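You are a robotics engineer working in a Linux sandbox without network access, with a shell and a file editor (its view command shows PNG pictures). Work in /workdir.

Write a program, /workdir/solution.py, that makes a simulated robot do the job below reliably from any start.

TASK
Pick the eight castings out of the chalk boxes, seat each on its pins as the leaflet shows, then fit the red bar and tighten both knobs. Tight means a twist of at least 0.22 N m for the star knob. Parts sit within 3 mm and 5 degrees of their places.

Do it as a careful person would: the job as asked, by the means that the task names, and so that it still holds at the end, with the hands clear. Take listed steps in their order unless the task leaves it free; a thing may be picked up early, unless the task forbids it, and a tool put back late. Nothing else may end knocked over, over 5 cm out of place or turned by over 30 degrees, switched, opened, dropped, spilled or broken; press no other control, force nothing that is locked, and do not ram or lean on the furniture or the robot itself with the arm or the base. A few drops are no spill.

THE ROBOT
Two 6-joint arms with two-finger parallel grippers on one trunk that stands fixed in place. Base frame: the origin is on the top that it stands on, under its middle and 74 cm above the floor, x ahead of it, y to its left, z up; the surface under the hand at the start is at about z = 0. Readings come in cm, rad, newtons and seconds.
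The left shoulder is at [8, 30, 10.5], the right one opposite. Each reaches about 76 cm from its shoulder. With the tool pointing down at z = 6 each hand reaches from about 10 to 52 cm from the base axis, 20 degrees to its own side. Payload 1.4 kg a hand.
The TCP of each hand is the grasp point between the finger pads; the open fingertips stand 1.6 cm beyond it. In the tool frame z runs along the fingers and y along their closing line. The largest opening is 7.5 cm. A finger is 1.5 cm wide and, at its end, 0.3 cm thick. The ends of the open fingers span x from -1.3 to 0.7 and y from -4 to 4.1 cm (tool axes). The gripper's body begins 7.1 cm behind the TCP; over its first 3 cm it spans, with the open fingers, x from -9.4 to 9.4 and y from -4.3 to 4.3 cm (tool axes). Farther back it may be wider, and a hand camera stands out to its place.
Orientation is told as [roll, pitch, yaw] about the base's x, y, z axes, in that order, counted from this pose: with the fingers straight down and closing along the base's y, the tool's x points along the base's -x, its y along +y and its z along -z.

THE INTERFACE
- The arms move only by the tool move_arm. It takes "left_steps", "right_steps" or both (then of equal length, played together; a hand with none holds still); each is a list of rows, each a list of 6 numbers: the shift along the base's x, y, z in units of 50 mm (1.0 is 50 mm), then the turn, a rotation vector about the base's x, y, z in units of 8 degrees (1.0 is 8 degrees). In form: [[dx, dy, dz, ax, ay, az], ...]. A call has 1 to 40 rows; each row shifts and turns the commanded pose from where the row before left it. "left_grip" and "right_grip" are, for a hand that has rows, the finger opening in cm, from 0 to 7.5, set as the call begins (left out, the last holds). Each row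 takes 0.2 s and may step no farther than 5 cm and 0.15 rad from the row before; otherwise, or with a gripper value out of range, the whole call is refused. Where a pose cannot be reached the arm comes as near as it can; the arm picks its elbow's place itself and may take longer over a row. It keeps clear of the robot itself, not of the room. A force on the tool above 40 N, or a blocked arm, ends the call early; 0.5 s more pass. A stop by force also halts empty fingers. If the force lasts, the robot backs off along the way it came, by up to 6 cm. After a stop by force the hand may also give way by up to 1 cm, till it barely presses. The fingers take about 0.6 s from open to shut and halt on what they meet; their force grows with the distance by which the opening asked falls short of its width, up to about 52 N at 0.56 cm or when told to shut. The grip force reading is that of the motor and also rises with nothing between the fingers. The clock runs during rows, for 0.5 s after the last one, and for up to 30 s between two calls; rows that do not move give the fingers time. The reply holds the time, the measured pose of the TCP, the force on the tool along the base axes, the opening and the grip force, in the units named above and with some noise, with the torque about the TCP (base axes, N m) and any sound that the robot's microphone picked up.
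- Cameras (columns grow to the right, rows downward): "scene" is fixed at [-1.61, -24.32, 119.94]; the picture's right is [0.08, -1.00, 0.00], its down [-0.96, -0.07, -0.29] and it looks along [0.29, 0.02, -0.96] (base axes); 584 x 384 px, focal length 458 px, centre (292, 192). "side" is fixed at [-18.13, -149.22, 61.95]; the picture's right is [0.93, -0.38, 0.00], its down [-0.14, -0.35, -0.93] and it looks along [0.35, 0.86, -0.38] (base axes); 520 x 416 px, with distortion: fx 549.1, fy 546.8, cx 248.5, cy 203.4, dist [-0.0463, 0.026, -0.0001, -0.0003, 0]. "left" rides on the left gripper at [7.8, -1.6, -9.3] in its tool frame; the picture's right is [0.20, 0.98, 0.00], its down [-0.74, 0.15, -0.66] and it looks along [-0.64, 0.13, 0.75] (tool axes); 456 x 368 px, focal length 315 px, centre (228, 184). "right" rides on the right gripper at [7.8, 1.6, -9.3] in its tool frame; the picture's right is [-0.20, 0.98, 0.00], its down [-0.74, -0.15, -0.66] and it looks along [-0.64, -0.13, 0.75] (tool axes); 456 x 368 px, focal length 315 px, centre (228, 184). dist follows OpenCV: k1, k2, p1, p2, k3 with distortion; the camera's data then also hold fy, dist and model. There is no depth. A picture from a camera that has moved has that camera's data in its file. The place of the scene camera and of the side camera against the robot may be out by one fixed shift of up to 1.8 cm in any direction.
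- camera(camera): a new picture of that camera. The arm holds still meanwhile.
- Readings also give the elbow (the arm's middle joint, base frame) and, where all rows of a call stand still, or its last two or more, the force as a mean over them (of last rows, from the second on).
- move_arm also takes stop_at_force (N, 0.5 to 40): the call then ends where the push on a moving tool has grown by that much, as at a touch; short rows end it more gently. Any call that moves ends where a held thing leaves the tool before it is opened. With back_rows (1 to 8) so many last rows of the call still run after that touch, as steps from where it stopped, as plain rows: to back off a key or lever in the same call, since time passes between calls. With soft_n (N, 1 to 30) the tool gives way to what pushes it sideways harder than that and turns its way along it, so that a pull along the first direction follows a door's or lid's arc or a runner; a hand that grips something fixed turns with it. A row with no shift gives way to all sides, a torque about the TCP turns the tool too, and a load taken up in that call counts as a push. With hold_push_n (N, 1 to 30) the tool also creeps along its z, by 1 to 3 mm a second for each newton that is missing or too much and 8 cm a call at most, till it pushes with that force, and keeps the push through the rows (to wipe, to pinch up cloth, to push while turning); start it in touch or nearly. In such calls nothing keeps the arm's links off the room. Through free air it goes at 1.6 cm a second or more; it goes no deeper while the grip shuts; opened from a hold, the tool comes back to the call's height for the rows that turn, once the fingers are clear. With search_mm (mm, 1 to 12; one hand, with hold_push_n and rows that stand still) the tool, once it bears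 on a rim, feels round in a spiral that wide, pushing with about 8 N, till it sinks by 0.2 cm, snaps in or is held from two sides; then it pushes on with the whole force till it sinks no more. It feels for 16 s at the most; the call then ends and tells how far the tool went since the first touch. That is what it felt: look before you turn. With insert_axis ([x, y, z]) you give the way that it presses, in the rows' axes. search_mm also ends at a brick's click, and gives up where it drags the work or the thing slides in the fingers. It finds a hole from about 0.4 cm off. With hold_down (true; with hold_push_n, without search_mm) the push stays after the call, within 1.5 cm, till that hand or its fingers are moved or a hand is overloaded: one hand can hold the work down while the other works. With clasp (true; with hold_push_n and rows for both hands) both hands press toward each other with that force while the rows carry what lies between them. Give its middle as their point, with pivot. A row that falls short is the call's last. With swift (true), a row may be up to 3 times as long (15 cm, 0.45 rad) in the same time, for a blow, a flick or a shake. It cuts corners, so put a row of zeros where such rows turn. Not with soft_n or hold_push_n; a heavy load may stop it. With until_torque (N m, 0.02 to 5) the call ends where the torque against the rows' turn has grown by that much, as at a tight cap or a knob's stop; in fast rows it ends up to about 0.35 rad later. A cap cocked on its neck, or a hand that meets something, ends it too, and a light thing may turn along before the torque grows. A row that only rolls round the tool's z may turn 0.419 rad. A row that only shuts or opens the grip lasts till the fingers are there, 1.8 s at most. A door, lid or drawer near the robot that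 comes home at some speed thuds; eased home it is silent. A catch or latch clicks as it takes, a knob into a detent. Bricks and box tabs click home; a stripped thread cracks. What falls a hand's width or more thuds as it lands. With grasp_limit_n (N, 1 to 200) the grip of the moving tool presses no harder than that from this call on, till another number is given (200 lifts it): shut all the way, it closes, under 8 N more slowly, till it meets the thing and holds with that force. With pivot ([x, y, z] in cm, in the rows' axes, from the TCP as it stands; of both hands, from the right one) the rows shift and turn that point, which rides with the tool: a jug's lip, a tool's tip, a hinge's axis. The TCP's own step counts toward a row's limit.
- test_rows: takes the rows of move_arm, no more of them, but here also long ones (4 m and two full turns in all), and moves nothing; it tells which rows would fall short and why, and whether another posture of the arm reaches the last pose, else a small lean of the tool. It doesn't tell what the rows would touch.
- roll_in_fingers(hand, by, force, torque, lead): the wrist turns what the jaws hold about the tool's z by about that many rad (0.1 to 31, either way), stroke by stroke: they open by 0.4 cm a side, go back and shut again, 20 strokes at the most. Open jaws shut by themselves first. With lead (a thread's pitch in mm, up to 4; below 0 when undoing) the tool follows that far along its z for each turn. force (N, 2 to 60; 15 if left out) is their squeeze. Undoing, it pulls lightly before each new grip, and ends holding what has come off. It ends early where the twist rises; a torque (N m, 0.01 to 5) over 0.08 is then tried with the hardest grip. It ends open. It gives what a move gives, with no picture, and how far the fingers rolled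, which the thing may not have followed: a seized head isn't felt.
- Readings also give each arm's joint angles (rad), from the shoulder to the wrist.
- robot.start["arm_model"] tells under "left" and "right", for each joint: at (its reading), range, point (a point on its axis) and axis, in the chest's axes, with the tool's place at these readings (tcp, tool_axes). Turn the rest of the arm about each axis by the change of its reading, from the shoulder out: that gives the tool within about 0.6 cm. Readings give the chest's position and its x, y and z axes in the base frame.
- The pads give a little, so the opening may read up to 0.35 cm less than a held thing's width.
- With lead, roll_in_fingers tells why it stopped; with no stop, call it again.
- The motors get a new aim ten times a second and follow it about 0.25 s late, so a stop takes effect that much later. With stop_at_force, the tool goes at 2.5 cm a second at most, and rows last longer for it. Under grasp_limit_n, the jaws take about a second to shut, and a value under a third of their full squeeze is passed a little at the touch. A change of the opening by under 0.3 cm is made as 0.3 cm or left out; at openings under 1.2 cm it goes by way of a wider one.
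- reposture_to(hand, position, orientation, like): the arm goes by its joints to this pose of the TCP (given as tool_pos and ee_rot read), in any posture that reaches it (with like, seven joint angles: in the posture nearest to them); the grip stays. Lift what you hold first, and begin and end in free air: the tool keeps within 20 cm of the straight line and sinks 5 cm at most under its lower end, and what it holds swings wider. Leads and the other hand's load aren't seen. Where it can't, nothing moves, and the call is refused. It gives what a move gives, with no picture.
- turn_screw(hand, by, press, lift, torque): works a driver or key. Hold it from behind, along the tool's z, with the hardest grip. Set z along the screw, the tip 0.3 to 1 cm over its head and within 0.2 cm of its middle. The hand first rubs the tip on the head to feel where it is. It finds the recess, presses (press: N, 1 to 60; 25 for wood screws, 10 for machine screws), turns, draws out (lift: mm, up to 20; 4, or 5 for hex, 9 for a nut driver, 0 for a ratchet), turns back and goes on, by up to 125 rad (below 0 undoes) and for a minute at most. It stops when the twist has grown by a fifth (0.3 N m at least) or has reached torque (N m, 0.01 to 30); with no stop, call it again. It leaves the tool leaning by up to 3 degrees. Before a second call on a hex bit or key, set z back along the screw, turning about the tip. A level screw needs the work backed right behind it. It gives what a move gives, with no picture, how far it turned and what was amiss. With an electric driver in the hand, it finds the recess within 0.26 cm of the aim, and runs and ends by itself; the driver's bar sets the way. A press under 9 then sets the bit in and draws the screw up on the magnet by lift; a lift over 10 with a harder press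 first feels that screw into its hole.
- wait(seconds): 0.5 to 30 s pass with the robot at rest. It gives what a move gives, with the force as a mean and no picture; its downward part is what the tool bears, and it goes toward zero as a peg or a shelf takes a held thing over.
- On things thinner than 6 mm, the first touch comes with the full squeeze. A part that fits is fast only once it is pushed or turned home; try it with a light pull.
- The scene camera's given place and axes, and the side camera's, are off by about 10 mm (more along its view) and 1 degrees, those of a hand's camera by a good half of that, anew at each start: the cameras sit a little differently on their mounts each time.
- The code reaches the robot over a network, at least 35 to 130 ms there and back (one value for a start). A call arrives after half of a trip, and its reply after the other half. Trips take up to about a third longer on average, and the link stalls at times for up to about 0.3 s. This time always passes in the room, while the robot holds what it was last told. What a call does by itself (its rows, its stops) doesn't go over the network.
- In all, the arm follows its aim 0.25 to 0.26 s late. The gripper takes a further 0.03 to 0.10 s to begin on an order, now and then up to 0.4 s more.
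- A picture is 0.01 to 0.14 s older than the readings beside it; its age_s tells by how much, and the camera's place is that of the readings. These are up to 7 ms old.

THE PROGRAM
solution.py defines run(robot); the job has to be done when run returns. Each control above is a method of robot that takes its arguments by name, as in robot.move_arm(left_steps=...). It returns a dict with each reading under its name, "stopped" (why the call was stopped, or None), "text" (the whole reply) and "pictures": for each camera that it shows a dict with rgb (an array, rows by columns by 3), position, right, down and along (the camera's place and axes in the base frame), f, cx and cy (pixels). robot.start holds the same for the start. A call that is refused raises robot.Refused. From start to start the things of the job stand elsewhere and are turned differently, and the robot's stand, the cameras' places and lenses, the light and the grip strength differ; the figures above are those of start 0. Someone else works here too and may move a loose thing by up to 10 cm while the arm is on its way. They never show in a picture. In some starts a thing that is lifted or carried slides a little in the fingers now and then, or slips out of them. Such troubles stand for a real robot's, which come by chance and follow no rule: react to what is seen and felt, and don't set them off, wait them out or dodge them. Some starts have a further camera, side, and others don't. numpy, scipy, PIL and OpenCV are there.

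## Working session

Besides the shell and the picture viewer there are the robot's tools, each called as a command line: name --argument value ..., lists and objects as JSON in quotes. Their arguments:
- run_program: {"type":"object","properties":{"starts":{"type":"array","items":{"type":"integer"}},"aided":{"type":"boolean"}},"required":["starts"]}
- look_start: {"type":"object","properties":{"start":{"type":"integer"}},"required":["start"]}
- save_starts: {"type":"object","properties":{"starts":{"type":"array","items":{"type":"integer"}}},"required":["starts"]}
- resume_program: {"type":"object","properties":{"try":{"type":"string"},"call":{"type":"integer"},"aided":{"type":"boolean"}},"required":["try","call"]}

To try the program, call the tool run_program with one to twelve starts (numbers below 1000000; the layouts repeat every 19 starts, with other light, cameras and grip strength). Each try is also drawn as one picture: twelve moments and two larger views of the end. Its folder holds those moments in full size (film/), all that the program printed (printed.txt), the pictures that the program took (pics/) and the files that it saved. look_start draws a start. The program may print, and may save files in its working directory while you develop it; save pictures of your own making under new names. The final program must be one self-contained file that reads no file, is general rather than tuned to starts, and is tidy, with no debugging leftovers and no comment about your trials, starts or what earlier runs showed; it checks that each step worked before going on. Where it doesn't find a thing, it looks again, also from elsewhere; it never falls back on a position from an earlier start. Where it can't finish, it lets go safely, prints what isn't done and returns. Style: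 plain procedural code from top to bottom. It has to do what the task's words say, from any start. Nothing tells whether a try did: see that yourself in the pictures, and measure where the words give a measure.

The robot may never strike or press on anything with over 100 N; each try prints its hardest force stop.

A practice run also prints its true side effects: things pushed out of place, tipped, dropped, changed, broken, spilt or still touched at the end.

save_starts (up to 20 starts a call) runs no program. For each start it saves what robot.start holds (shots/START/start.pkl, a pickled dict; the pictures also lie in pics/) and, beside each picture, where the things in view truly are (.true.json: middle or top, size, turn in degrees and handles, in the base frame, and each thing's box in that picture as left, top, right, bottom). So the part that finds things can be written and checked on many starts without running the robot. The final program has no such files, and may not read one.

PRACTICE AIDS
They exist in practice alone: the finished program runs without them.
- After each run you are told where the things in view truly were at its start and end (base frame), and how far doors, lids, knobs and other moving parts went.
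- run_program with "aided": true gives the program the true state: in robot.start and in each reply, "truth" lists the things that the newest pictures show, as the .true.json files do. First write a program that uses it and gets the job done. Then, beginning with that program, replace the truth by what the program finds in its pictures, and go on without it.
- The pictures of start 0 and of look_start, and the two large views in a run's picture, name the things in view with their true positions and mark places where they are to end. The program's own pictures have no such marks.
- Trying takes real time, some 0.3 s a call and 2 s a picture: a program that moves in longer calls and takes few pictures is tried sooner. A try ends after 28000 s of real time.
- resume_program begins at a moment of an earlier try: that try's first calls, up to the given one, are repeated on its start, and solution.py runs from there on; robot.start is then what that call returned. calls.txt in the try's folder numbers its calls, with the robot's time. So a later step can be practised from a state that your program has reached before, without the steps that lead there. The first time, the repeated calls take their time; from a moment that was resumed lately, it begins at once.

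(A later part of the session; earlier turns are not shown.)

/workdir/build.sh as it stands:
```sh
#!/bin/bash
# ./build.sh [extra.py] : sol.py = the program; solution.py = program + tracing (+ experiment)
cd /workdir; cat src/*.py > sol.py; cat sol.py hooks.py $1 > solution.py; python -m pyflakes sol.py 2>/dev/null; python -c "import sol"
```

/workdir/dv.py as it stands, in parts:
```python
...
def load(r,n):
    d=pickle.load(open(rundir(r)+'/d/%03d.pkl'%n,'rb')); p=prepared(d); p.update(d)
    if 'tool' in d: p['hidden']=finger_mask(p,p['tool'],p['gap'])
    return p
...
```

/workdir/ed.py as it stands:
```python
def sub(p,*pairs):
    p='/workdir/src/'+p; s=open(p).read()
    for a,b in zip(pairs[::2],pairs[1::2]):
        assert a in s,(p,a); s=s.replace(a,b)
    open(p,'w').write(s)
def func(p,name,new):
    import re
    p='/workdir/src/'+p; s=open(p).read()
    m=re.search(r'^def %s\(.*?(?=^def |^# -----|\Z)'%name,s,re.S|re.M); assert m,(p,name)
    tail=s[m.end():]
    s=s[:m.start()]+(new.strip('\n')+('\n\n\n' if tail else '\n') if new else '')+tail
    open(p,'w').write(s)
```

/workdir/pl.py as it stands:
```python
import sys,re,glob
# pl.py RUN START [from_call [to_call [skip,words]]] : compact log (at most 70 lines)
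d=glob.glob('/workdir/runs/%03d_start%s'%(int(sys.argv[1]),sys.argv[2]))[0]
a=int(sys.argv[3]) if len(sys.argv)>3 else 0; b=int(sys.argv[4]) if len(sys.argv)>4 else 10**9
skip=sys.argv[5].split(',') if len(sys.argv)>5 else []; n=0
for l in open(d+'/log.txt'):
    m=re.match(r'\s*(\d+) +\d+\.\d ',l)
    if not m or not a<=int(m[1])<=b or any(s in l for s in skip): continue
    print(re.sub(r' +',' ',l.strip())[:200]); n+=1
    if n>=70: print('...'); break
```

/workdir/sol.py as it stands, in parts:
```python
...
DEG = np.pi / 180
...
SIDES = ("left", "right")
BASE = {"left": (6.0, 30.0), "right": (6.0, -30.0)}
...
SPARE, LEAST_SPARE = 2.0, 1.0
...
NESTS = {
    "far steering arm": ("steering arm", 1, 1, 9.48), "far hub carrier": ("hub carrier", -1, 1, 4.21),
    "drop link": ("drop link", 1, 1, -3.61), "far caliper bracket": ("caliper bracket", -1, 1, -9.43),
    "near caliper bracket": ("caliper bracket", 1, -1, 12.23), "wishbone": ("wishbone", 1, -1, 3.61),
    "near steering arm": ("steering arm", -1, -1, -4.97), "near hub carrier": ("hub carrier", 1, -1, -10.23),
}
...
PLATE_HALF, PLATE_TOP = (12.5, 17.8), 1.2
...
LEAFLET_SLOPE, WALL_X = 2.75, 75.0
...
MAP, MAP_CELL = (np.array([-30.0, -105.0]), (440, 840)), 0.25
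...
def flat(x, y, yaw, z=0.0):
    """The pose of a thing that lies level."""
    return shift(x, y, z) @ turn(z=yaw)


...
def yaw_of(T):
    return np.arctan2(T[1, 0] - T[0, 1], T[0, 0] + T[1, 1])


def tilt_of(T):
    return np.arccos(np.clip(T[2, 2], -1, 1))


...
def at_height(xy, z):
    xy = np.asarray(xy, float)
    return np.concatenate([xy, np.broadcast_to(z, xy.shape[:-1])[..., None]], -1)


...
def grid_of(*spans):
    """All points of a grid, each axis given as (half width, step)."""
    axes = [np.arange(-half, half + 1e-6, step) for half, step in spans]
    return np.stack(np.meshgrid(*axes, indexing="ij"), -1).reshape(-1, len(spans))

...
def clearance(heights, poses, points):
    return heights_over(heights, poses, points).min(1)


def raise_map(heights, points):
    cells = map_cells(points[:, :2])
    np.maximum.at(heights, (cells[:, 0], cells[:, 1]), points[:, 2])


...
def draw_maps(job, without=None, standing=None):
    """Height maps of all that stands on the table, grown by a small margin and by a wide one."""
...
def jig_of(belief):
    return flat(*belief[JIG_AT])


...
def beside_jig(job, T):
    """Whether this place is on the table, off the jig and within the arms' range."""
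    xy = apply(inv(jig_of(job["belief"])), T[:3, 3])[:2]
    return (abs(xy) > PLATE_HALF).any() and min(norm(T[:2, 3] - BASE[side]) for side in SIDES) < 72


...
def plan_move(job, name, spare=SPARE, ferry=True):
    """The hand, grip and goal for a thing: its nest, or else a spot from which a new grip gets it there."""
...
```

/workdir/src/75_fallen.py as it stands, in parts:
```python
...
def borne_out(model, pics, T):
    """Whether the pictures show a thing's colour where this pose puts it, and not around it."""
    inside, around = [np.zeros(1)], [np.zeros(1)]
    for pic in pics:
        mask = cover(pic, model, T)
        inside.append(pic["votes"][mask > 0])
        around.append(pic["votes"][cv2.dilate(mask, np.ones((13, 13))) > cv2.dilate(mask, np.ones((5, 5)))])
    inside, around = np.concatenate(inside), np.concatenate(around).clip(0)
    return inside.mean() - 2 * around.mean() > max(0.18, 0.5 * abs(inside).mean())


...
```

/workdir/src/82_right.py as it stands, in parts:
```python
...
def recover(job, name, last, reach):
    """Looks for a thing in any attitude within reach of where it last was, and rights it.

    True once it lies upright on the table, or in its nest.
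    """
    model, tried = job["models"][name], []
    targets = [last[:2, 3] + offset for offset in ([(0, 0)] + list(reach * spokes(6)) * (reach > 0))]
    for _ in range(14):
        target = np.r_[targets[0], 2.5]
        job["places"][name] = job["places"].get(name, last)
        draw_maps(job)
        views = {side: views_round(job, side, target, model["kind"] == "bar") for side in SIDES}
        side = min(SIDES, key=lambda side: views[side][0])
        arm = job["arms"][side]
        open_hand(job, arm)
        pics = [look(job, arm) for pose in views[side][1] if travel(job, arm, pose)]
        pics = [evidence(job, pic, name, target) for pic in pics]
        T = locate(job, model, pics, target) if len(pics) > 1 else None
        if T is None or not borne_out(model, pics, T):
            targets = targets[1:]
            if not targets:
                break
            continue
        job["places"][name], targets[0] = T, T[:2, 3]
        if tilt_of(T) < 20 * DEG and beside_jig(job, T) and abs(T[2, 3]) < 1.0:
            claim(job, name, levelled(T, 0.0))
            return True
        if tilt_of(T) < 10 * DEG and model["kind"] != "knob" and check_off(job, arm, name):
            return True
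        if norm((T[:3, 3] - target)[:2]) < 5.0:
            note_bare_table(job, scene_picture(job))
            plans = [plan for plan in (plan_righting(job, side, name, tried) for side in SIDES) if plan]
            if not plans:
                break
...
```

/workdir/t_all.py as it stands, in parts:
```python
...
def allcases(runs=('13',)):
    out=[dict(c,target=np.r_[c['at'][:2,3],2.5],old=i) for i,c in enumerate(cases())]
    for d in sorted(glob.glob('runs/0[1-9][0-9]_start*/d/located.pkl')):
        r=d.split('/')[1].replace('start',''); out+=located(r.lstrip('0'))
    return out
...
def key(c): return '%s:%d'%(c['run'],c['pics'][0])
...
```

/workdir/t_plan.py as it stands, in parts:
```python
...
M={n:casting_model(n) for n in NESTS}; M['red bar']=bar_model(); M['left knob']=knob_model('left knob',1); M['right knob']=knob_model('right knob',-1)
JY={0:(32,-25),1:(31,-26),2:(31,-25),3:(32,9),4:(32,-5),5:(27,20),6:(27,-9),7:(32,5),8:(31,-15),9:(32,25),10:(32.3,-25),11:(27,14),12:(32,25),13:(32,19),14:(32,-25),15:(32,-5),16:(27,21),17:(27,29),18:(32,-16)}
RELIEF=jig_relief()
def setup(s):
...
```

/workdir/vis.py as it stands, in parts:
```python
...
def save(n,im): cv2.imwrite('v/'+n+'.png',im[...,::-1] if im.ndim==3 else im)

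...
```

```bash
cd /workdir; python dv.py 14_108 36 37 38 39 76 77; cp v/a.png v/b.png; python dv.py 14_104 169 170 173 174 97 98;  python pl.py 14 104 579 586 drive | cut -c1-170; python pl.py 14 104 358 372 | cut -c1-170; python pl.py 14 104 627 700 drive,match | cut -c1-150 | head -20
```

```text
579 1316.1 look #172 <21.06 13.00 14.12 yaw 51.5 tilt 0.0>
579 1316.1 jig n 578 0.98 [-0.39 0.18 -0.24] [ 0.27 -0.05 -0.03]
579 1316.1 jig n 805 0.97 [-0.45 0.26 0.08] [ 0.09 0.21 -0.02]
579 1316.1 jig n 903 0.95 [-0.27 0.26 0.1 ] [-0.01 -0.04 0.02]
579 1316.1 jig n 836 0.92 [0.09 0.44 0.21] [ 0.05 -0.13 0.08]
579 1316.1 locate near hub carrier [23.62 16.11 2.5 ]
579 1316.1 pics 169 found True [17.35 18.91 1.36] 10 TRUE [17.5, 18.6, 1.8] y113 t11
579 1316.1 => <17.46 18.66 0.36 yaw -156.3 tilt 10.2>
579 1316.1 => True
579 1316.1 find near hub carrier
579 1316.1 plan near hub carrier <17.46 18.66 0.00 yaw -156.3 tilt 0.0> {side=left grip=73 spot=None turn=0.00} lean 0 cost 0.5
581 1327.1 look #173 <15.46 18.04 9.66 yaw 18.9 tilt 0.3>
581 1327.1 recognise near hub carrier [17.46 18.66 1.5 ] 12
581 1327.1 match near hub carrier 0.79 seen 1.00 d [-0.19 1.12 -0.08] [0.19 0.01 0.71]
581 1327.1 => False
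582 1328.3 fingers 7.5 gap 7.49 force 0.0
585 1338.7 look #174 <14.01 6.75 14.86 yaw 77.0 tilt 19.9>
585 1338.7 recognise near hub carrier [17.46 18.66 1.5 ] 17
585 1338.7 match near hub carrier 0.67 seen 0.66 d [0.14 0.02 2.48] [0.06 0.03 0.15]
585 1338.7 => False
585 1338.7 recover near hub carrier <17.46 18.66 0.00 yaw -156.3 tilt 0.0> 0.00
358 758.4 scene #101
358 758.4 plan_righting left wishbone
358 758.4 => {side=left grip=<-4.94 0.97 1.00 yaw -15.0 tilt 90.0> skew=<0.00 0.00 0.00 yaw 0.0 tilt 0.0> width=2.00 cost=7.40 stand=<22.81 0.83 2.01 yaw 15.0 tilt 46.0>}
358 758.4 plan_righting right wishbone
358 758.4 set_upright wishbone {side=left grip=<-4.94 0.97 1.00 yaw -15.0 tilt 90.0> skew=<0.00 0.00 0.00 yaw 0.0 tilt 0.0> width=2.00 cost=7.40 stand=<22.81 0.83 2.01 ya
359 773.3 drive l 13 err [-0.09 0.08 -0.04] dq [ 0.19 -0.14 0.21 0.02 -0. 0.12] F [0.7, 1.0, 1.5] Mz 0.03 gap 7.49
360 773.3 look #102 <24.18 24.78 8.46 yaw -7.1 tilt 6.5>
360 773.3 jig n 1551 0.96 [ 0.04 -0.03 -0.34] [ 0.01 -0.03 0.02]
361 774.5 fingers 3.6 gap 3.59 force 0.1
362 776.0 drive l 2 err [-0.14 0.11 0.06] dq [ 0.04 -0.75 0.38 0.04 0.17 0.08] F [1.7, 1.6, 1.6] Mz -0.05 gap 3.59
362 776.0 take left wishbone <-4.94 0.97 1.00 yaw -15.0 tilt 90.0> 2.00 5.04
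363 778.6 drive l 7 err [-0.99 0.28 0.34] dq [-0.17 -0.6 -0.14 2.8 0.02 0.05] F [-2.3, -1.5, 9.3] Mz 0.04 gap 3.59
364 780.1 drive l 2 err [-0.98 0.29 0.32] dq [-0.14 -0.57 -0.12 2.75 0.01 0.01] F [-3.5, -1.2, 8.3] Mz 0.08 gap 3.59
365 781.7 drive l 2 err [-0.97 0.32 0.29] dq [-0.11 -0.46 -0.13 2.73 0.12 0.1 ] F [-3.1, -0.4, 10.7] Mz 0.04 gap 3.61
366 784.5 drive l 8 err [ 0.25 0.01 -0.37] dq [ 0.39 0.58 0.42 -1.05 -0.13 -0.05] F [0.7, 1.6, -2.6] Mz -0.03 gap 3.59
366 784.5 => False
367 785.7 fingers 7.5 gap 7.46 force 0.1
368 789.9 drive l 15 err [ 0.05 0.54 -0.54] dq [ 0.08 1.27 -0.05 -0.69 0.83 0.98] F [-1.4, -2.7, -2.0] Mz 0.01 gap 3.59
369 797.2 drive r 24 err [-0.21 -0.03 -0.18] dq [ 0.18 -0.06 0.5 -0.23 0.17 -0.06] F [-1.0, -6.4, -1.4] Mz 0.02 gap 7.46
370 797.2 look #103 <14.76 16.54 11.89 yaw 61.8 tilt 19.7>
371 799.0 drive r 3 err [ 0.03 0.3 -0.06] dq [-0.06 0.29 -0.27 -0.47 0.2 -0.21] F [-1.6, -6.0, -2.2] Mz 0.03 gap 7.46
372 799.0 look #104 <15.00 16.86 11.98 yaw 61.4 tilt 20.3>
627 1463.0 look #192 <14.12 6.97 15.04 yaw 77.0 tilt 20.3>
627 1463.0 recognise near hub carrier [17.49 18.71 1.5 ] 17
627 1463.0 => False
627 1463.0 recover near hub carrier <17.49 18.71 0.00 yaw -156.9 tilt 0.0> 0.00
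629 1465.9 look #193 <13.84 11.95 12.12 yaw 61.6 tilt 19.9>
631 1467.8 look #194 <13.77 11.76 11.76 yaw 61.6 tilt 19.6>
633 1471.0 look #195 <19.57 11.19 12.07 yaw 107.0 tilt 19.5>
635 1474.0 look #196 <24.16 12.25 10.48 yaw 136.7 tilt 29.5>
635 1474.0 jig n 435 0.75 [0.26 0.12 0.17] [-0.04 0.16 0.18]
635 1474.0 jig n 401 0.70 [0.26 0.29 0.26] [-0.08 0.13 0.28]
635 1474.0 jig n 701 0.88 [0.11 0.33 0.18] [ 0.08 -0.04 0.08]
635 1474.0 jig n 699 0.89 [0.09 0.47 0.25] [ 0.05 -0.06 -0.08]
635 1474.0 locate near hub carrier [17.49 18.71 2.5 ]
635 1474.0 pics 193 found True [17.33 19.02 1.35] 11 TRUE [17.5, 18.6, 1.8] y113 t11
635 1474.0 => <17.46 18.75 0.36 yaw -156.3 tilt 11.6>
635 1474.0 => True
638 1495.6 look #197 <2.66 -62.17 16.91 yaw -95.1 tilt 9.1>
638 1495.6 recognise near hub carrier [ 2. -72. 1.5] 17
638 1495.6 => False
640 1498.3 look #198 <16.61 -63.14 16.99 yaw -71.5 tilt 10.0>
```

View /workdir/v/b.png

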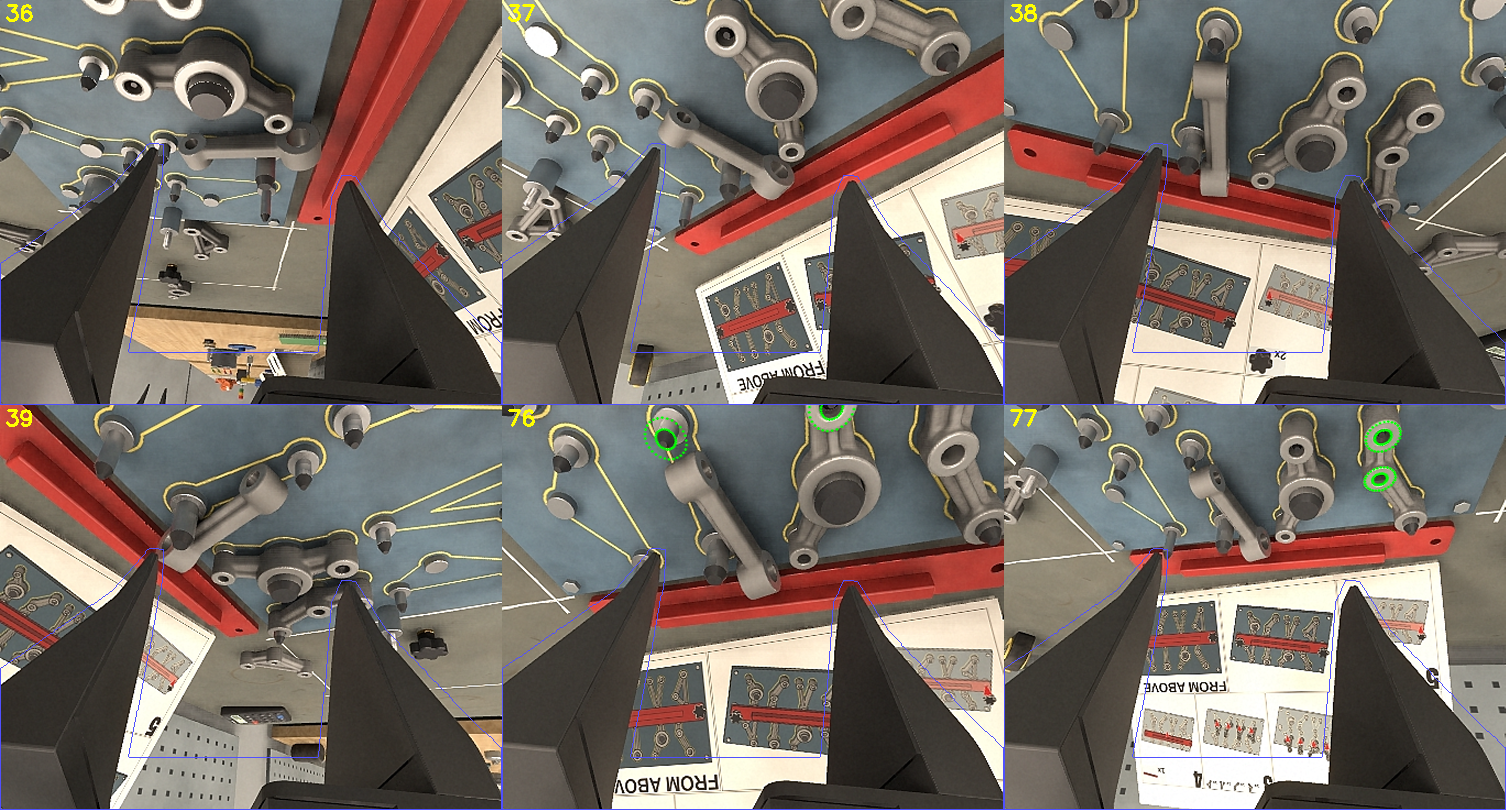

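View /workdir/v/a.png

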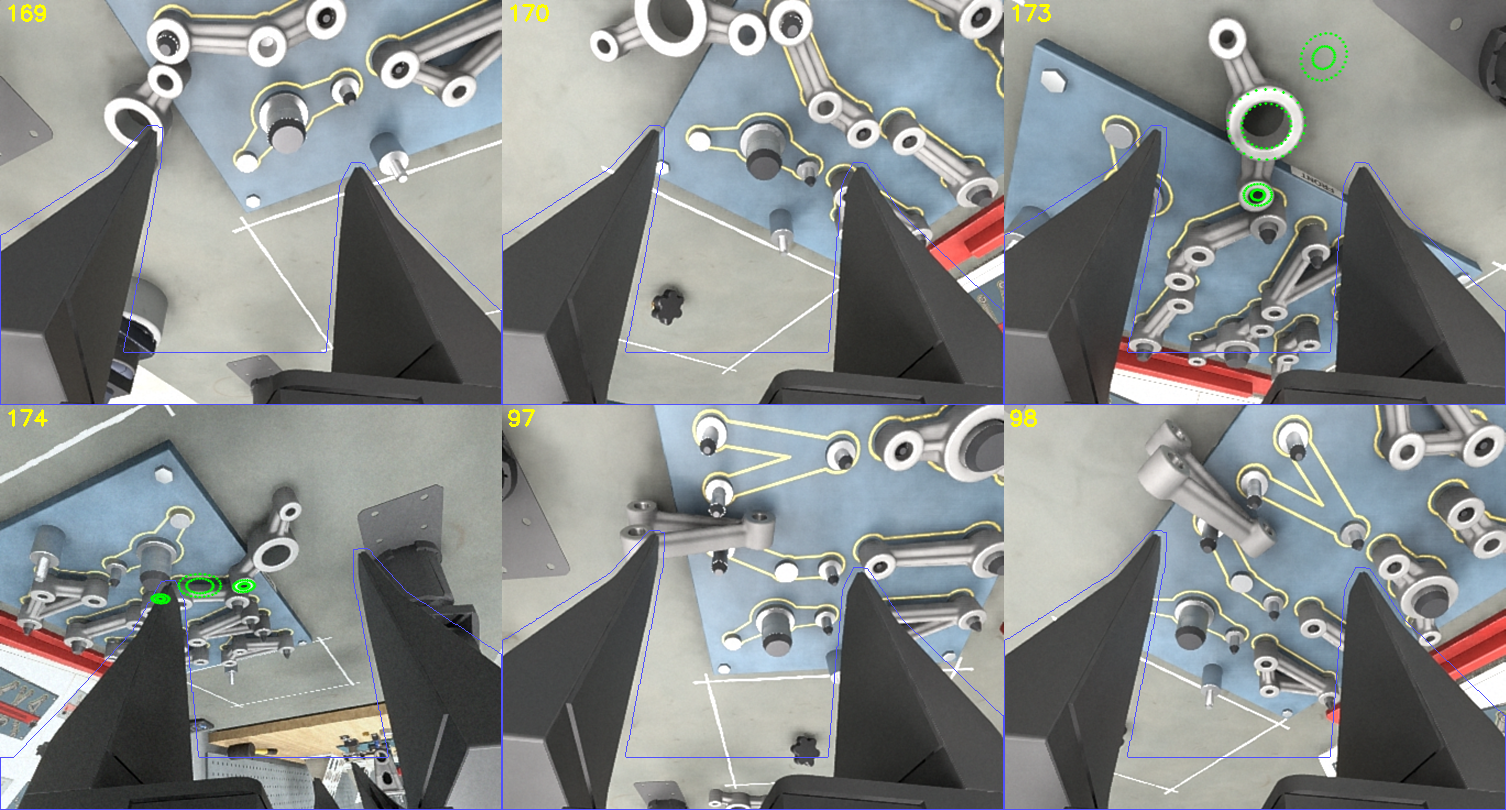

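```bash
cd /workdir; cat t_loc.py t_v.py t_all.py t_ev.py
```

```text
from t_fall import *
def located(run):
    out=[]
    try: f=open(rundir(run)+'/d/located.pkl','rb')
    except FileNotFoundError: return out
    while True:
        try: out.append(dict(pickle.load(f),run=run))
        except EOFError: return out
def setup2(c):
    job=dict(JOB,places=dict(c['places']),done=c['done'],leaflet=c['leaflet'],bare=c['bare'])
    pics=[load(c['run'],n) for n in c['pics']]
    job['belief']=pics[0]['belief'].copy()
    ck=max((f for f in glob.glob(rundir(c['run'])+'/d/job_*.pkl') if int(f.split('_')[-1][:-4])<=c['call']),key=lambda f:int(f.split('_')[-1][:-4])); sv=pickle.load(open(ck,'rb'))
    job['arms'],job['doubt']=sv['arms'],sv['doubt']
    return job,pics
def true2(c):
    l=[t for t in c['truth'] if t['name']==TN[c['name']]]
    return min(l,key=lambda t:norm(t['centre'][:2]-c['target'][:2])) if l else None
def case(run,n): return [c for c in located(run) if c['pics'][0]==n][0]
if __name__=='__main__':
    ims=[]
    for a in sys.argv[1:]:
        run,n=a.split(':'); c=case(run,int(n)); job,pics=setup2(c); m=job['models'][c['name']]; tr=true2(c)
        pics=[evidence(job,p,c['name'],c['target']) for p in pics]
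        for key in ('rgb','votes'):
            for p in pics:
                im=p['rgb'] if key=='rgb' else np.dstack([((p['votes']+1)*127).astype(np.uint8)]*3)
                ims.append(cv2.getRectSubPix(im,(190,160),tuple(map(float,project(p,np.eye(4),np.array(tr['centre']))))))
    save('a',grid(ims,8))
from t_all import *
R=pickle.load(open('best.pkl','rb')); ims=[]; C={key(c):c for c in allcases() if c['pics']}
for a in sys.argv[1:]:
    job,pics,m=prep(C[a])
    for p in pics[::int(os.environ.get('S',2))]:
        for im in (p['rgb'].copy(),np.dstack([((p['votes']+1)*127).astype(np.uint8)]*3)):
            cv2.drawContours(im,cv2.findContours(cover(p,m,R[a]),cv2.RETR_LIST,cv2.CHAIN_APPROX_NONE)[0],-1,(0,255,0),1); ims.append(cv2.resize(im,(342,276),interpolation=cv2.INTER_AREA))
save('a',grid(ims,4))
import os; os.environ['OMP_NUM_THREADS']=os.environ['OPENBLAS_NUM_THREADS']='1'
from t_loc import *
cv2.setNumThreads(1)
def allcases(runs=('13',)):
    out=[dict(c,target=np.r_[c['at'][:2,3],2.5],old=i) for i,c in enumerate(cases())]
    for d in sorted(glob.glob('runs/0[1-9][0-9]_start*/d/located.pkl')):
        r=d.split('/')[1].replace('start',''); out+=located(r.lstrip('0'))
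    return out
FOUND=pickle.load(open('found.pkl','rb')); OLD=cases()
def prep(c):
    if 'old' in c: job,pics=setup(c,{c['run']:{OLD[j]['name']:T for j,T in FOUND.items() if j<c['old'] and OLD[j]['run']==c['run']}})
    else: job,pics=setup2(c)
    return job,[evidence(job,p,c['name'],c['target']) for p in pics],job['models'][c['name']]
def key(c): return '%s:%d'%(c['run'],c['pics'][0])
def one(c):
    job,pics,m=prep(c); return key(c),locate(job,m,pics,c['target'])
if __name__=='__main__':
    from multiprocessing import Pool
    C=[c for c in allcases() if c['pics'] and (len(sys.argv)<2 or any(key(c).startswith(a) for a in sys.argv[1:]))]
    try: R=pickle.load(open('best.pkl','rb'))
    except FileNotFoundError: R={}
    with Pool(2) as p: R.update(p.map(one,C,1))
    pickle.dump(R,open('best.pkl','wb')); print(len(C))
from t_all import *
R=pickle.load(open('best.pkl','rb')); rows=[]
for c in allcases():
    if not c['pics'] or key(c) not in R: continue
    job,pics,m=prep(c); T=R[key(c)]; tr=true2(c)
    mid=apply(T,(m['relief'].max(0)+m['relief'].min(0))/2)
    err=norm(mid-tr['centre']) if tr else 99; dt=abs(tilt_of(T)/DEG-tr['tilt']) if tr else 99
    off=norm(c['target'][:2]-tr['centre'][:2]) if tr else 99
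    ins=[];ar=[];ed=[];tot=0
    for p in pics:
        k=cover(p,m,T); ins.append(p['votes'][k>0]); ar.append(p['votes'][cv2.dilate(k,np.ones((13,13)))>cv2.dilate(k,np.ones((5,5)))])
        b=(k>cv2.erode(k,None))&(p['hidden']==0); ed.append(cv2.dilate(p['edges'],None)[b])
    ins,ar,ed=map(np.concatenate,(ins,ar,ed))
    rows.append((key(c),c['name'],err,dt,off,ins.mean(),abs(ins).mean(),ar.clip(0).mean(),ed.mean(),borne_out(m,pics,T),norm(mid[:2]-c['target'][:2])))
pickle.dump(rows,open('rows.pkl','wb'))
good=[r for r in rows if r[2]<2.3 and r[3]<25]; bad=[r for r in rows if r not in good]
print(len(good),'right; accepted',sum(r[9] for r in good),'|',len(bad),'wrong; accepted',sum(r[9] for r in bad))
f=lambda r:'%-11s %-12s err %4.1f dt %3d off %4.1f in %.2f/%.2f out %.2f edge %.2f %s away %.0f'%(r[0],r[1][-12:],*r[2:])
print('-- right, rejected'); [print(f(r)) for r in good if not r[9]]
print('-- wrong, accepted or near'); [print(f(r)) for r in bad if r[9] or r[4]<11]
```

```bash
cd /workdir; python t_loc.py 14_108:36 14_108:60 14_104:103 14_104:129; python - <<'EOF'
from t_all import *
R=pickle.load(open('best.pkl','rb'))
n=0
for c in allcases():
    if c['pics'] and key(c) not in R and 'T' in c: R[key(c)]=c['T']; n+=1
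pickle.dump(R,open('best.pkl','wb')); print(n)
EOF
python t_ev.py | cut -c1-130 | head -60
```

```text
110
160 right; accepted 155 | 79 wrong; accepted 24
-- right, rejected
13_104:170   hub carrier err  0.7 dt   0 off  9.3 in 0.25/0.70 out 0.00 edge 0.96 False away 9
14_104:103  wishbone     err  0.7 dt   1 off  3.0 in 0.29/0.60 out 0.00 edge 0.89 False away 3
14_104:123  wishbone     err  0.5 dt   1 off  1.7 in 0.31/0.60 out 0.00 edge 0.89 False away 2
14_104:129  wishbone     err  0.9 dt   1 off  3.1 in 0.29/0.59 out 0.01 edge 0.89 False away 3
14_108:36   drop link    err  2.3 dt   7 off  0.7 in 0.25/0.62 out 0.00 edge 0.93 False away 2
-- wrong, accepted or near
12_31:196   right knob   err  1.8 dt  76 off  6.6 in 0.58/0.65 out 0.02 edge 0.96 True away 6
12_32:33    steering arm err  2.9 dt   2 off  2.2 in 0.73/0.85 out 0.00 edge 0.84 True away 4
12_32:50    steering arm err  2.9 dt   7 off 13.3 in 0.62/0.76 out 0.00 edge 0.86 True away 11
12_32:116   right knob   err  2.3 dt   3 off  2.0 in 0.54/0.64 out 0.00 edge 1.00 True away 0
12_32:124   red bar      err  3.2 dt   1 off  3.2 in 0.85/0.86 out 0.00 edge 0.82 True away 0
13_100:45   drop link    err  3.6 dt 114 off 16.5 in 0.48/0.70 out 0.00 edge 0.90 True away 14
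13_100:53   drop link    err  1.5 dt  39 off 16.0 in 0.28/0.51 out 0.00 edge 0.85 True away 16
13_102:59    hub carrier err  2.8 dt  35 off 18.2 in 0.34/0.42 out 0.00 edge 0.90 True away 19
13_102:71    hub carrier err  1.5 dt  55 off 16.2 in 0.22/0.31 out 0.00 edge 0.84 True away 16
13_102:155  iper bracket err 15.7 dt   4 off 21.3 in 0.44/0.58 out 0.03 edge 0.83 True away 9
13_102:159  iper bracket err 15.8 dt  20 off 19.9 in 0.31/0.48 out 0.00 edge 0.86 True away 11
13_102:163  iper bracket err 15.6 dt   9 off 15.6 in 0.37/0.58 out 0.01 edge 0.82 True away 1
13_104:158   hub carrier err 20.5 dt  52 off 10.0 in 0.35/0.63 out 0.03 edge 0.87 False away 14
13_104:188   hub carrier err 20.6 dt  52 off 10.0 in 0.35/0.64 out 0.03 edge 0.86 False away 14
13_105:129   hub carrier err  4.5 dt 112 off 19.0 in 0.19/0.23 out 0.00 edge 0.87 True away 18
14_102:30   steering arm err  2.3 dt   3 off  4.4 in 0.72/0.83 out 0.00 edge 0.88 True away 4
14_102:78   drop link    err  2.6 dt   7 off  4.1 in 0.77/0.85 out 0.00 edge 0.90 True away 3
14_102:84   drop link    err  2.4 dt   2 off  2.3 in 0.73/0.83 out 0.00 edge 0.89 True away 2
14_102:96   drop link    err  2.3 dt   0 off  2.4 in 0.73/0.82 out 0.00 edge 0.88 True away 0
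14_108:44   drop link    err 49.4 dt  19 off 18.5 in 0.24/0.27 out 0.03 edge 0.62 True away 32
14_108:56   drop link    err  1.6 dt  59 off 17.3 in 0.27/0.38 out 0.00 edge 0.85 True away 18
14_108:60   drop link    err  2.3 dt   5 off  1.8 in 0.29/0.65 out 0.00 edge 0.94 False away 1
14_108:68   drop link    err  2.3 dt   2 off  1.3 in 0.29/0.66 out 0.01 edge 0.94 False away 1
14_108:78   drop link    err  2.4 dt   8 off  1.3 in 0.29/0.66 out 0.01 edge 0.94 False away 1
14_108:165  wishbone     err  3.2 dt   0 off  2.6 in 0.78/0.86 out 0.00 edge 0.88 True away 1
14_109:133  red bar      err  2.4 dt   2 off  3.0 in 0.83/0.88 out 0.00 edge 0.80 True away 1
14_109:145  red bar      err  3.1 dt 167 off  2.5 in 0.87/0.90 out 0.01 edge 0.70 True away 3
14_109:157  red bar      err  2.0 dt 172 off  1.3 in 0.87/0.92 out 0.00 edge 0.73 True away 1
14_109:213  red bar      err  1.9 dt 167 off  0.6 in 0.91/0.95 out 0.04 edge 0.70 True away 1/workdir/t_ev.py:14: RuntimeWarning: Mean of empty slice.
  rows.append((key(c),c['name'],err,dt,off,ins.mean(),abs(ins).mean(),ar.clip(0).mean(),ed.mean(),borne_out(m,pics,T),norm(mid[:2]-c['target'][:2])))
numpy/_core/_methods.py:144: RuntimeWarning: invalid value encountered in divide
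  ret = ret.dtype.type(ret / rcount)
```

View /workdir/v/a.png

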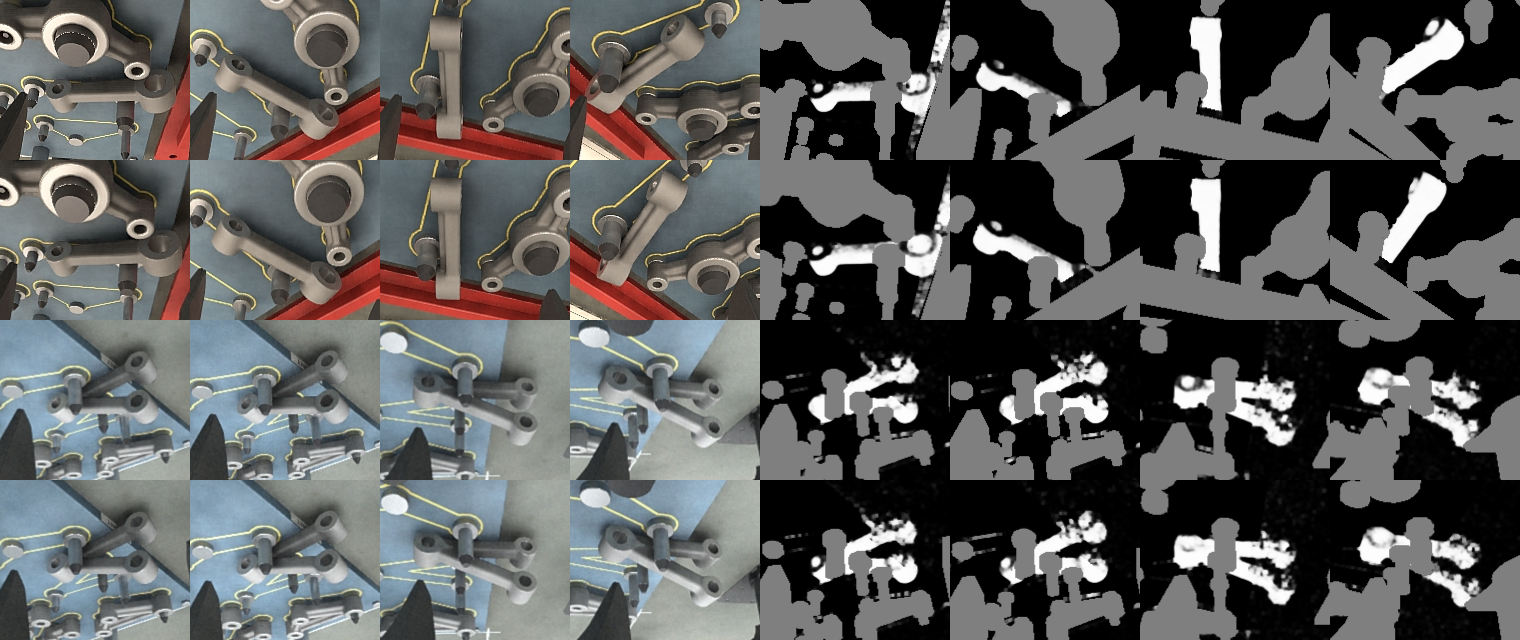

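```bash
cd /workdir; python - <<'EOF'
import pickle,numpy as np
rows=pickle.load(open('rows.pkl','rb'))
good=[r for r in rows if r[2]<3.3 and (r[3]<25 or 'bar' in r[1])]; bad=[r for r in rows if r not in good]
f=lambda r:'%-11s %-12s err %4.1f dt %3d off %4.1f in %.2f/%.2f out %.2f edge %.2f %s away %.0f'%(r[0],r[1][-12:],*r[2:])
for k,fl,ko in ((.5,.18,2),(.4,.18,2),(.35,.18,2),(.35,.18,4),(.3,.18,4),(.3,.18,6),(.3,.15,6)):
    ok=lambda r:r[5]-ko*r[7]>max(fl,k*r[6])
    print(k,fl,ko,sum(map(ok,good)),len(good),sum(map(ok,bad)),len(bad),'far wrong',sum(ok(r) for r in bad if r[2]>5))
ok=lambda r:r[5]-4*r[7]>max(.18,.33*r[6])
for r in bad:
    if ok(r) and r[2]>5: print(f(r))
for r in good:
    if not ok(r): print('G',f(r))
EOF
```

```text
0.5 0.18 2 168 176 11 63 far wrong 4
0.4 0.18 2 174 176 14 63 far wrong 6
0.35 0.18 2 176 176 16 63 far wrong 7
0.35 0.18 4 176 176 11 63 far wrong 3
0.3 0.18 4 176 176 13 63 far wrong 5
0.3 0.18 6 174 176 11 63 far wrong 3
0.3 0.15 6 174 176 11 63 far wrong 3
13_102:155  iper bracket err 15.7 dt   4 off 21.3 in 0.44/0.58 out 0.03 edge 0.83 True away 9
13_102:159  iper bracket err 15.8 dt  20 off 19.9 in 0.31/0.48 out 0.00 edge 0.86 True away 11
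13_102:163  iper bracket err 15.6 dt   9 off 15.6 in 0.37/0.58 out 0.01 edge 0.82 True away 1
13_104:158   hub carrier err 20.5 dt  52 off 10.0 in 0.35/0.63 out 0.03 edge 0.87 False away 14
13_104:188   hub carrier err 20.6 dt  52 off 10.0 in 0.35/0.64 out 0.03 edge 0.86 False away 14
```

```bash
cd /workdir; python - <<'EOF'
from ed import *
sub('75_fallen.py','inside.mean() - 2 * around.mean() > max(0.18, 0.5 * abs(inside).mean())','inside.mean() - 4 * around.mean() > max(0.18, 0.35 * abs(inside).mean())')
sub('82_right.py','''        if tilt_of(T) < 20 * DEG and beside_jig(job, T) and abs(T[2, 3]) < 1.0:
''','''        puzzling = not reach and not tried and norm((T - last)[:2, 3]) < 3.0
        if tilt_of(T) < 15 * DEG and beside_jig(job, T) and abs(T[2, 3]) < 1.0 and not puzzling:
''','''    True once it lies upright on the table, or in its nest.
''','''    True once it lies upright on the table, or in its nest. One that seems to stand just where a
    close look has missed it may be propped on something, so it is moved as well.
''','''        if T is None or not borne_out(model, pics, T):''','''        if T is None or T[0, 3] > WALL_X or not borne_out(model, pics, T):''')
EOF
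./build.sh x4.py; python -c "import sol"; sed -i 's/RELIEF=jig_relief()/JIG=jig_model()/; s/job\[.jig relief.\]=RELIEF/job["jig"]=JIG/' t_plan.py; time python t_plan.py 15 0 2>&1 | tail -5
```

```text
15 5 R16/0.2 L16/0.0 L24/0.0 R-8/0.0>R8/0.0 L8/0.0 R8/0.0 L8/0.2>L8/0.2 R-8/0.0>R8/0.0 R16/0.0 L0/0.0 R44/2.0>R0/0.0
0 7 R16/0.6 R8/0.0>R8/0.0 L8/0.0>R8/0.0 R8/0.0 R0/0.0 R8/0.0 L0/0.2>R0/0.2 R38/1.0 R8/0.0 L16/0.0>R0/0.0 R44/2.0>R0/0.0
real	0m13.670s
user	0m16.414s
sys	0m0.363s
```

```bash
cd /workdir; cat > t_dist.py <<'EOF'
from t_plan import *
im=[np.full((500,750,3),255,np.uint8) for _ in range(2)]
col=[(255,0,0),(0,160,0),(0,0,255),(200,150,0),(200,0,200),(0,180,180),(120,60,0),(90,90,90),(255,100,100),(0,0,0),(0,0,0)]
def px(xy): return tuple(int(v) for v in (375-5*xy[1],450-5*xy[0]))
for s in range(19):
    job=setup(s); j=job['belief'][:2]
    for k,off in enumerate((np.zeros(2),j-[30,0])):
        for c,(n,T) in zip(col,job['places'].items()):
            cv2.circle(im[k],px(T[:2,3]-off),3,c,-1)
        cv2.line(im[k],px(job['leaflet'][0]-off),px(job['leaflet'][1]-off),(150,150,150))
        for b in list(BASE.values())+[(0,0)]: cv2.circle(im[k],px(np.array(b)-off),25,(200,200,200))
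        cv2.rectangle(im[k],px(j-off+PLATE_HALF),px(j-off-PLATE_HALF),(180,180,255))
save('a',np.hstack(im))
EOF
python t_dist.py
```

```text
(no output)
```

View /workdir/v/a.png

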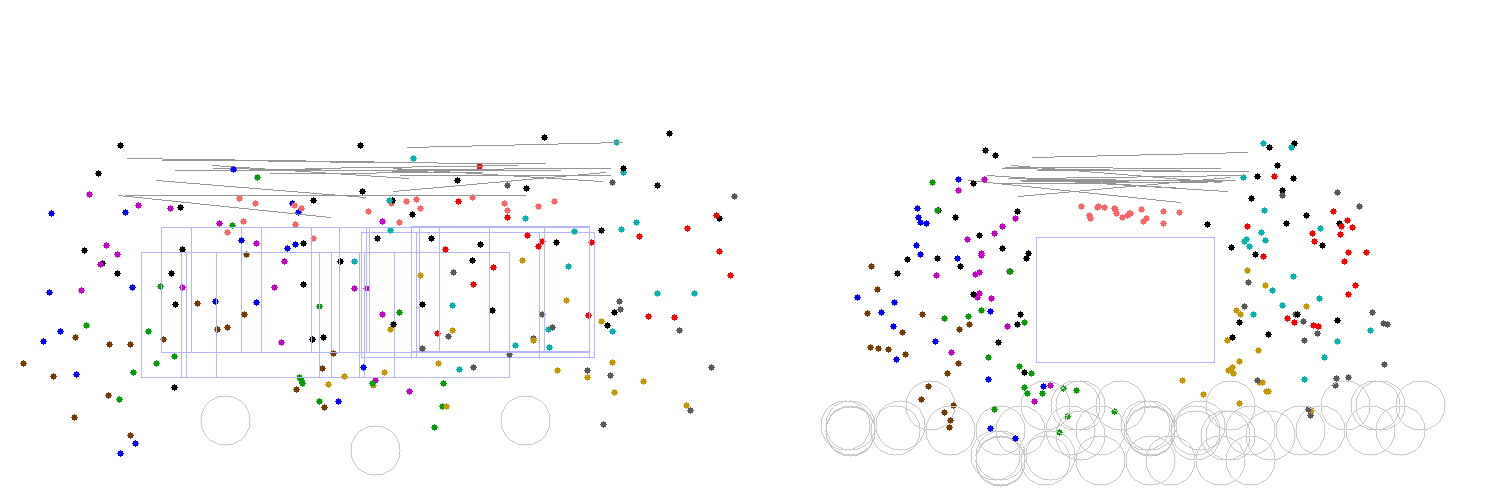

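```bash
cd /workdir; cp sol.py sol_bg.py; cat > t_rand.py <<'EOF'
import os; os.environ['OMP_NUM_THREADS']=os.environ['OPENBLAS_NUM_THREADS']='1'
import sys
from t_plan import *
cv2.setNumThreads(1)
out=[]
for seed in range(int(sys.argv[1]),int(sys.argv[2])):
    rng=np.random.default_rng(seed); s=seed%19; job=setup(s); jy=job['belief'][1]
    for m in M.values():
        for k in m['setbacks']: m['setbacks'][k][:]=0
    old=job['places']; job['places']={'red bar':old['red bar']}
    for n in M:
        if n=='red bar': continue
        draw_maps(job); hm=cv2.dilate(job['close map'],cv2.getStructuringElement(cv2.MORPH_ELLIPSE,(11,11)))
        raise_map(hm,at_height(np.concatenate([grid_of((4.5,.1),(12.3,.1))+BASE[x] for x in SIDES]),2.))
        while True:
            T=flat(rng.uniform(0,64),jy+rng.choice([-1,1])*rng.uniform(10,55),rng.uniform(-np.pi,np.pi))
            d=[norm(T[:2,3]-BASE[x]) for x in SIDES]
            if 17<min(d)<60 and clearance(hm,T[None],M[n]['relief'][::7]*[1,1,0])[0]>-.1 and not(T[0,3]>job['leaflet'][:,0].min() and job['leaflet'][0,1]<T[1,3]<job['leaflet'][1,1]): break
        job['places'][n]=T
    job['bare'][:]=False; job['bare'][int((0-MAP[0][0])/MAP_CELL):380,int((jy-60-MAP[0][1])/MAP_CELL):int((jy+60-MAP[0][1])/MAP_CELL)]=True
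    left=[]
    for step in (list(NESTS),['red bar'],['left knob','right knob']):
      done=set()
      for rnd,n in [(0,n) for n in step]+[(1,n) for n in step]:
        if n in done: continue
        T0=job['places'][n]; o='ok'
        for k in range(5):
            p=plan_move(job,n) or plan_move(job,n,LEAST_SPARE)
            if p is None: o='FAIL'; break
            if p['spare']<2: o='cramped'
            if p['spot'] is None: break
            job['places'][n]=p['spot']
        else: o='LOOP'
        out.append((seed,n,o,k,T0,dict(job['places']) if o in('FAIL','LOOP') else None,rnd))
        if o!='ok': print(seed,n,o,rnd,k,T0[:2,3],int(yaw_of(T0)/DEG),'jig',job['belief'][:2],flush=True)
        if o in('ok','cramped') or rnd: job['places'][n]=jig_of(job['belief'])@M[n]['nest']; done.add(n)
    pickle.dump(out,open('rand.pkl','wb'))
print('end',len(out))
EOF
nohup python t_rand.py 0 120 > rand.txt 2>&1 &
sleep 45; cat rand.txt
```

```text
(no output)
```

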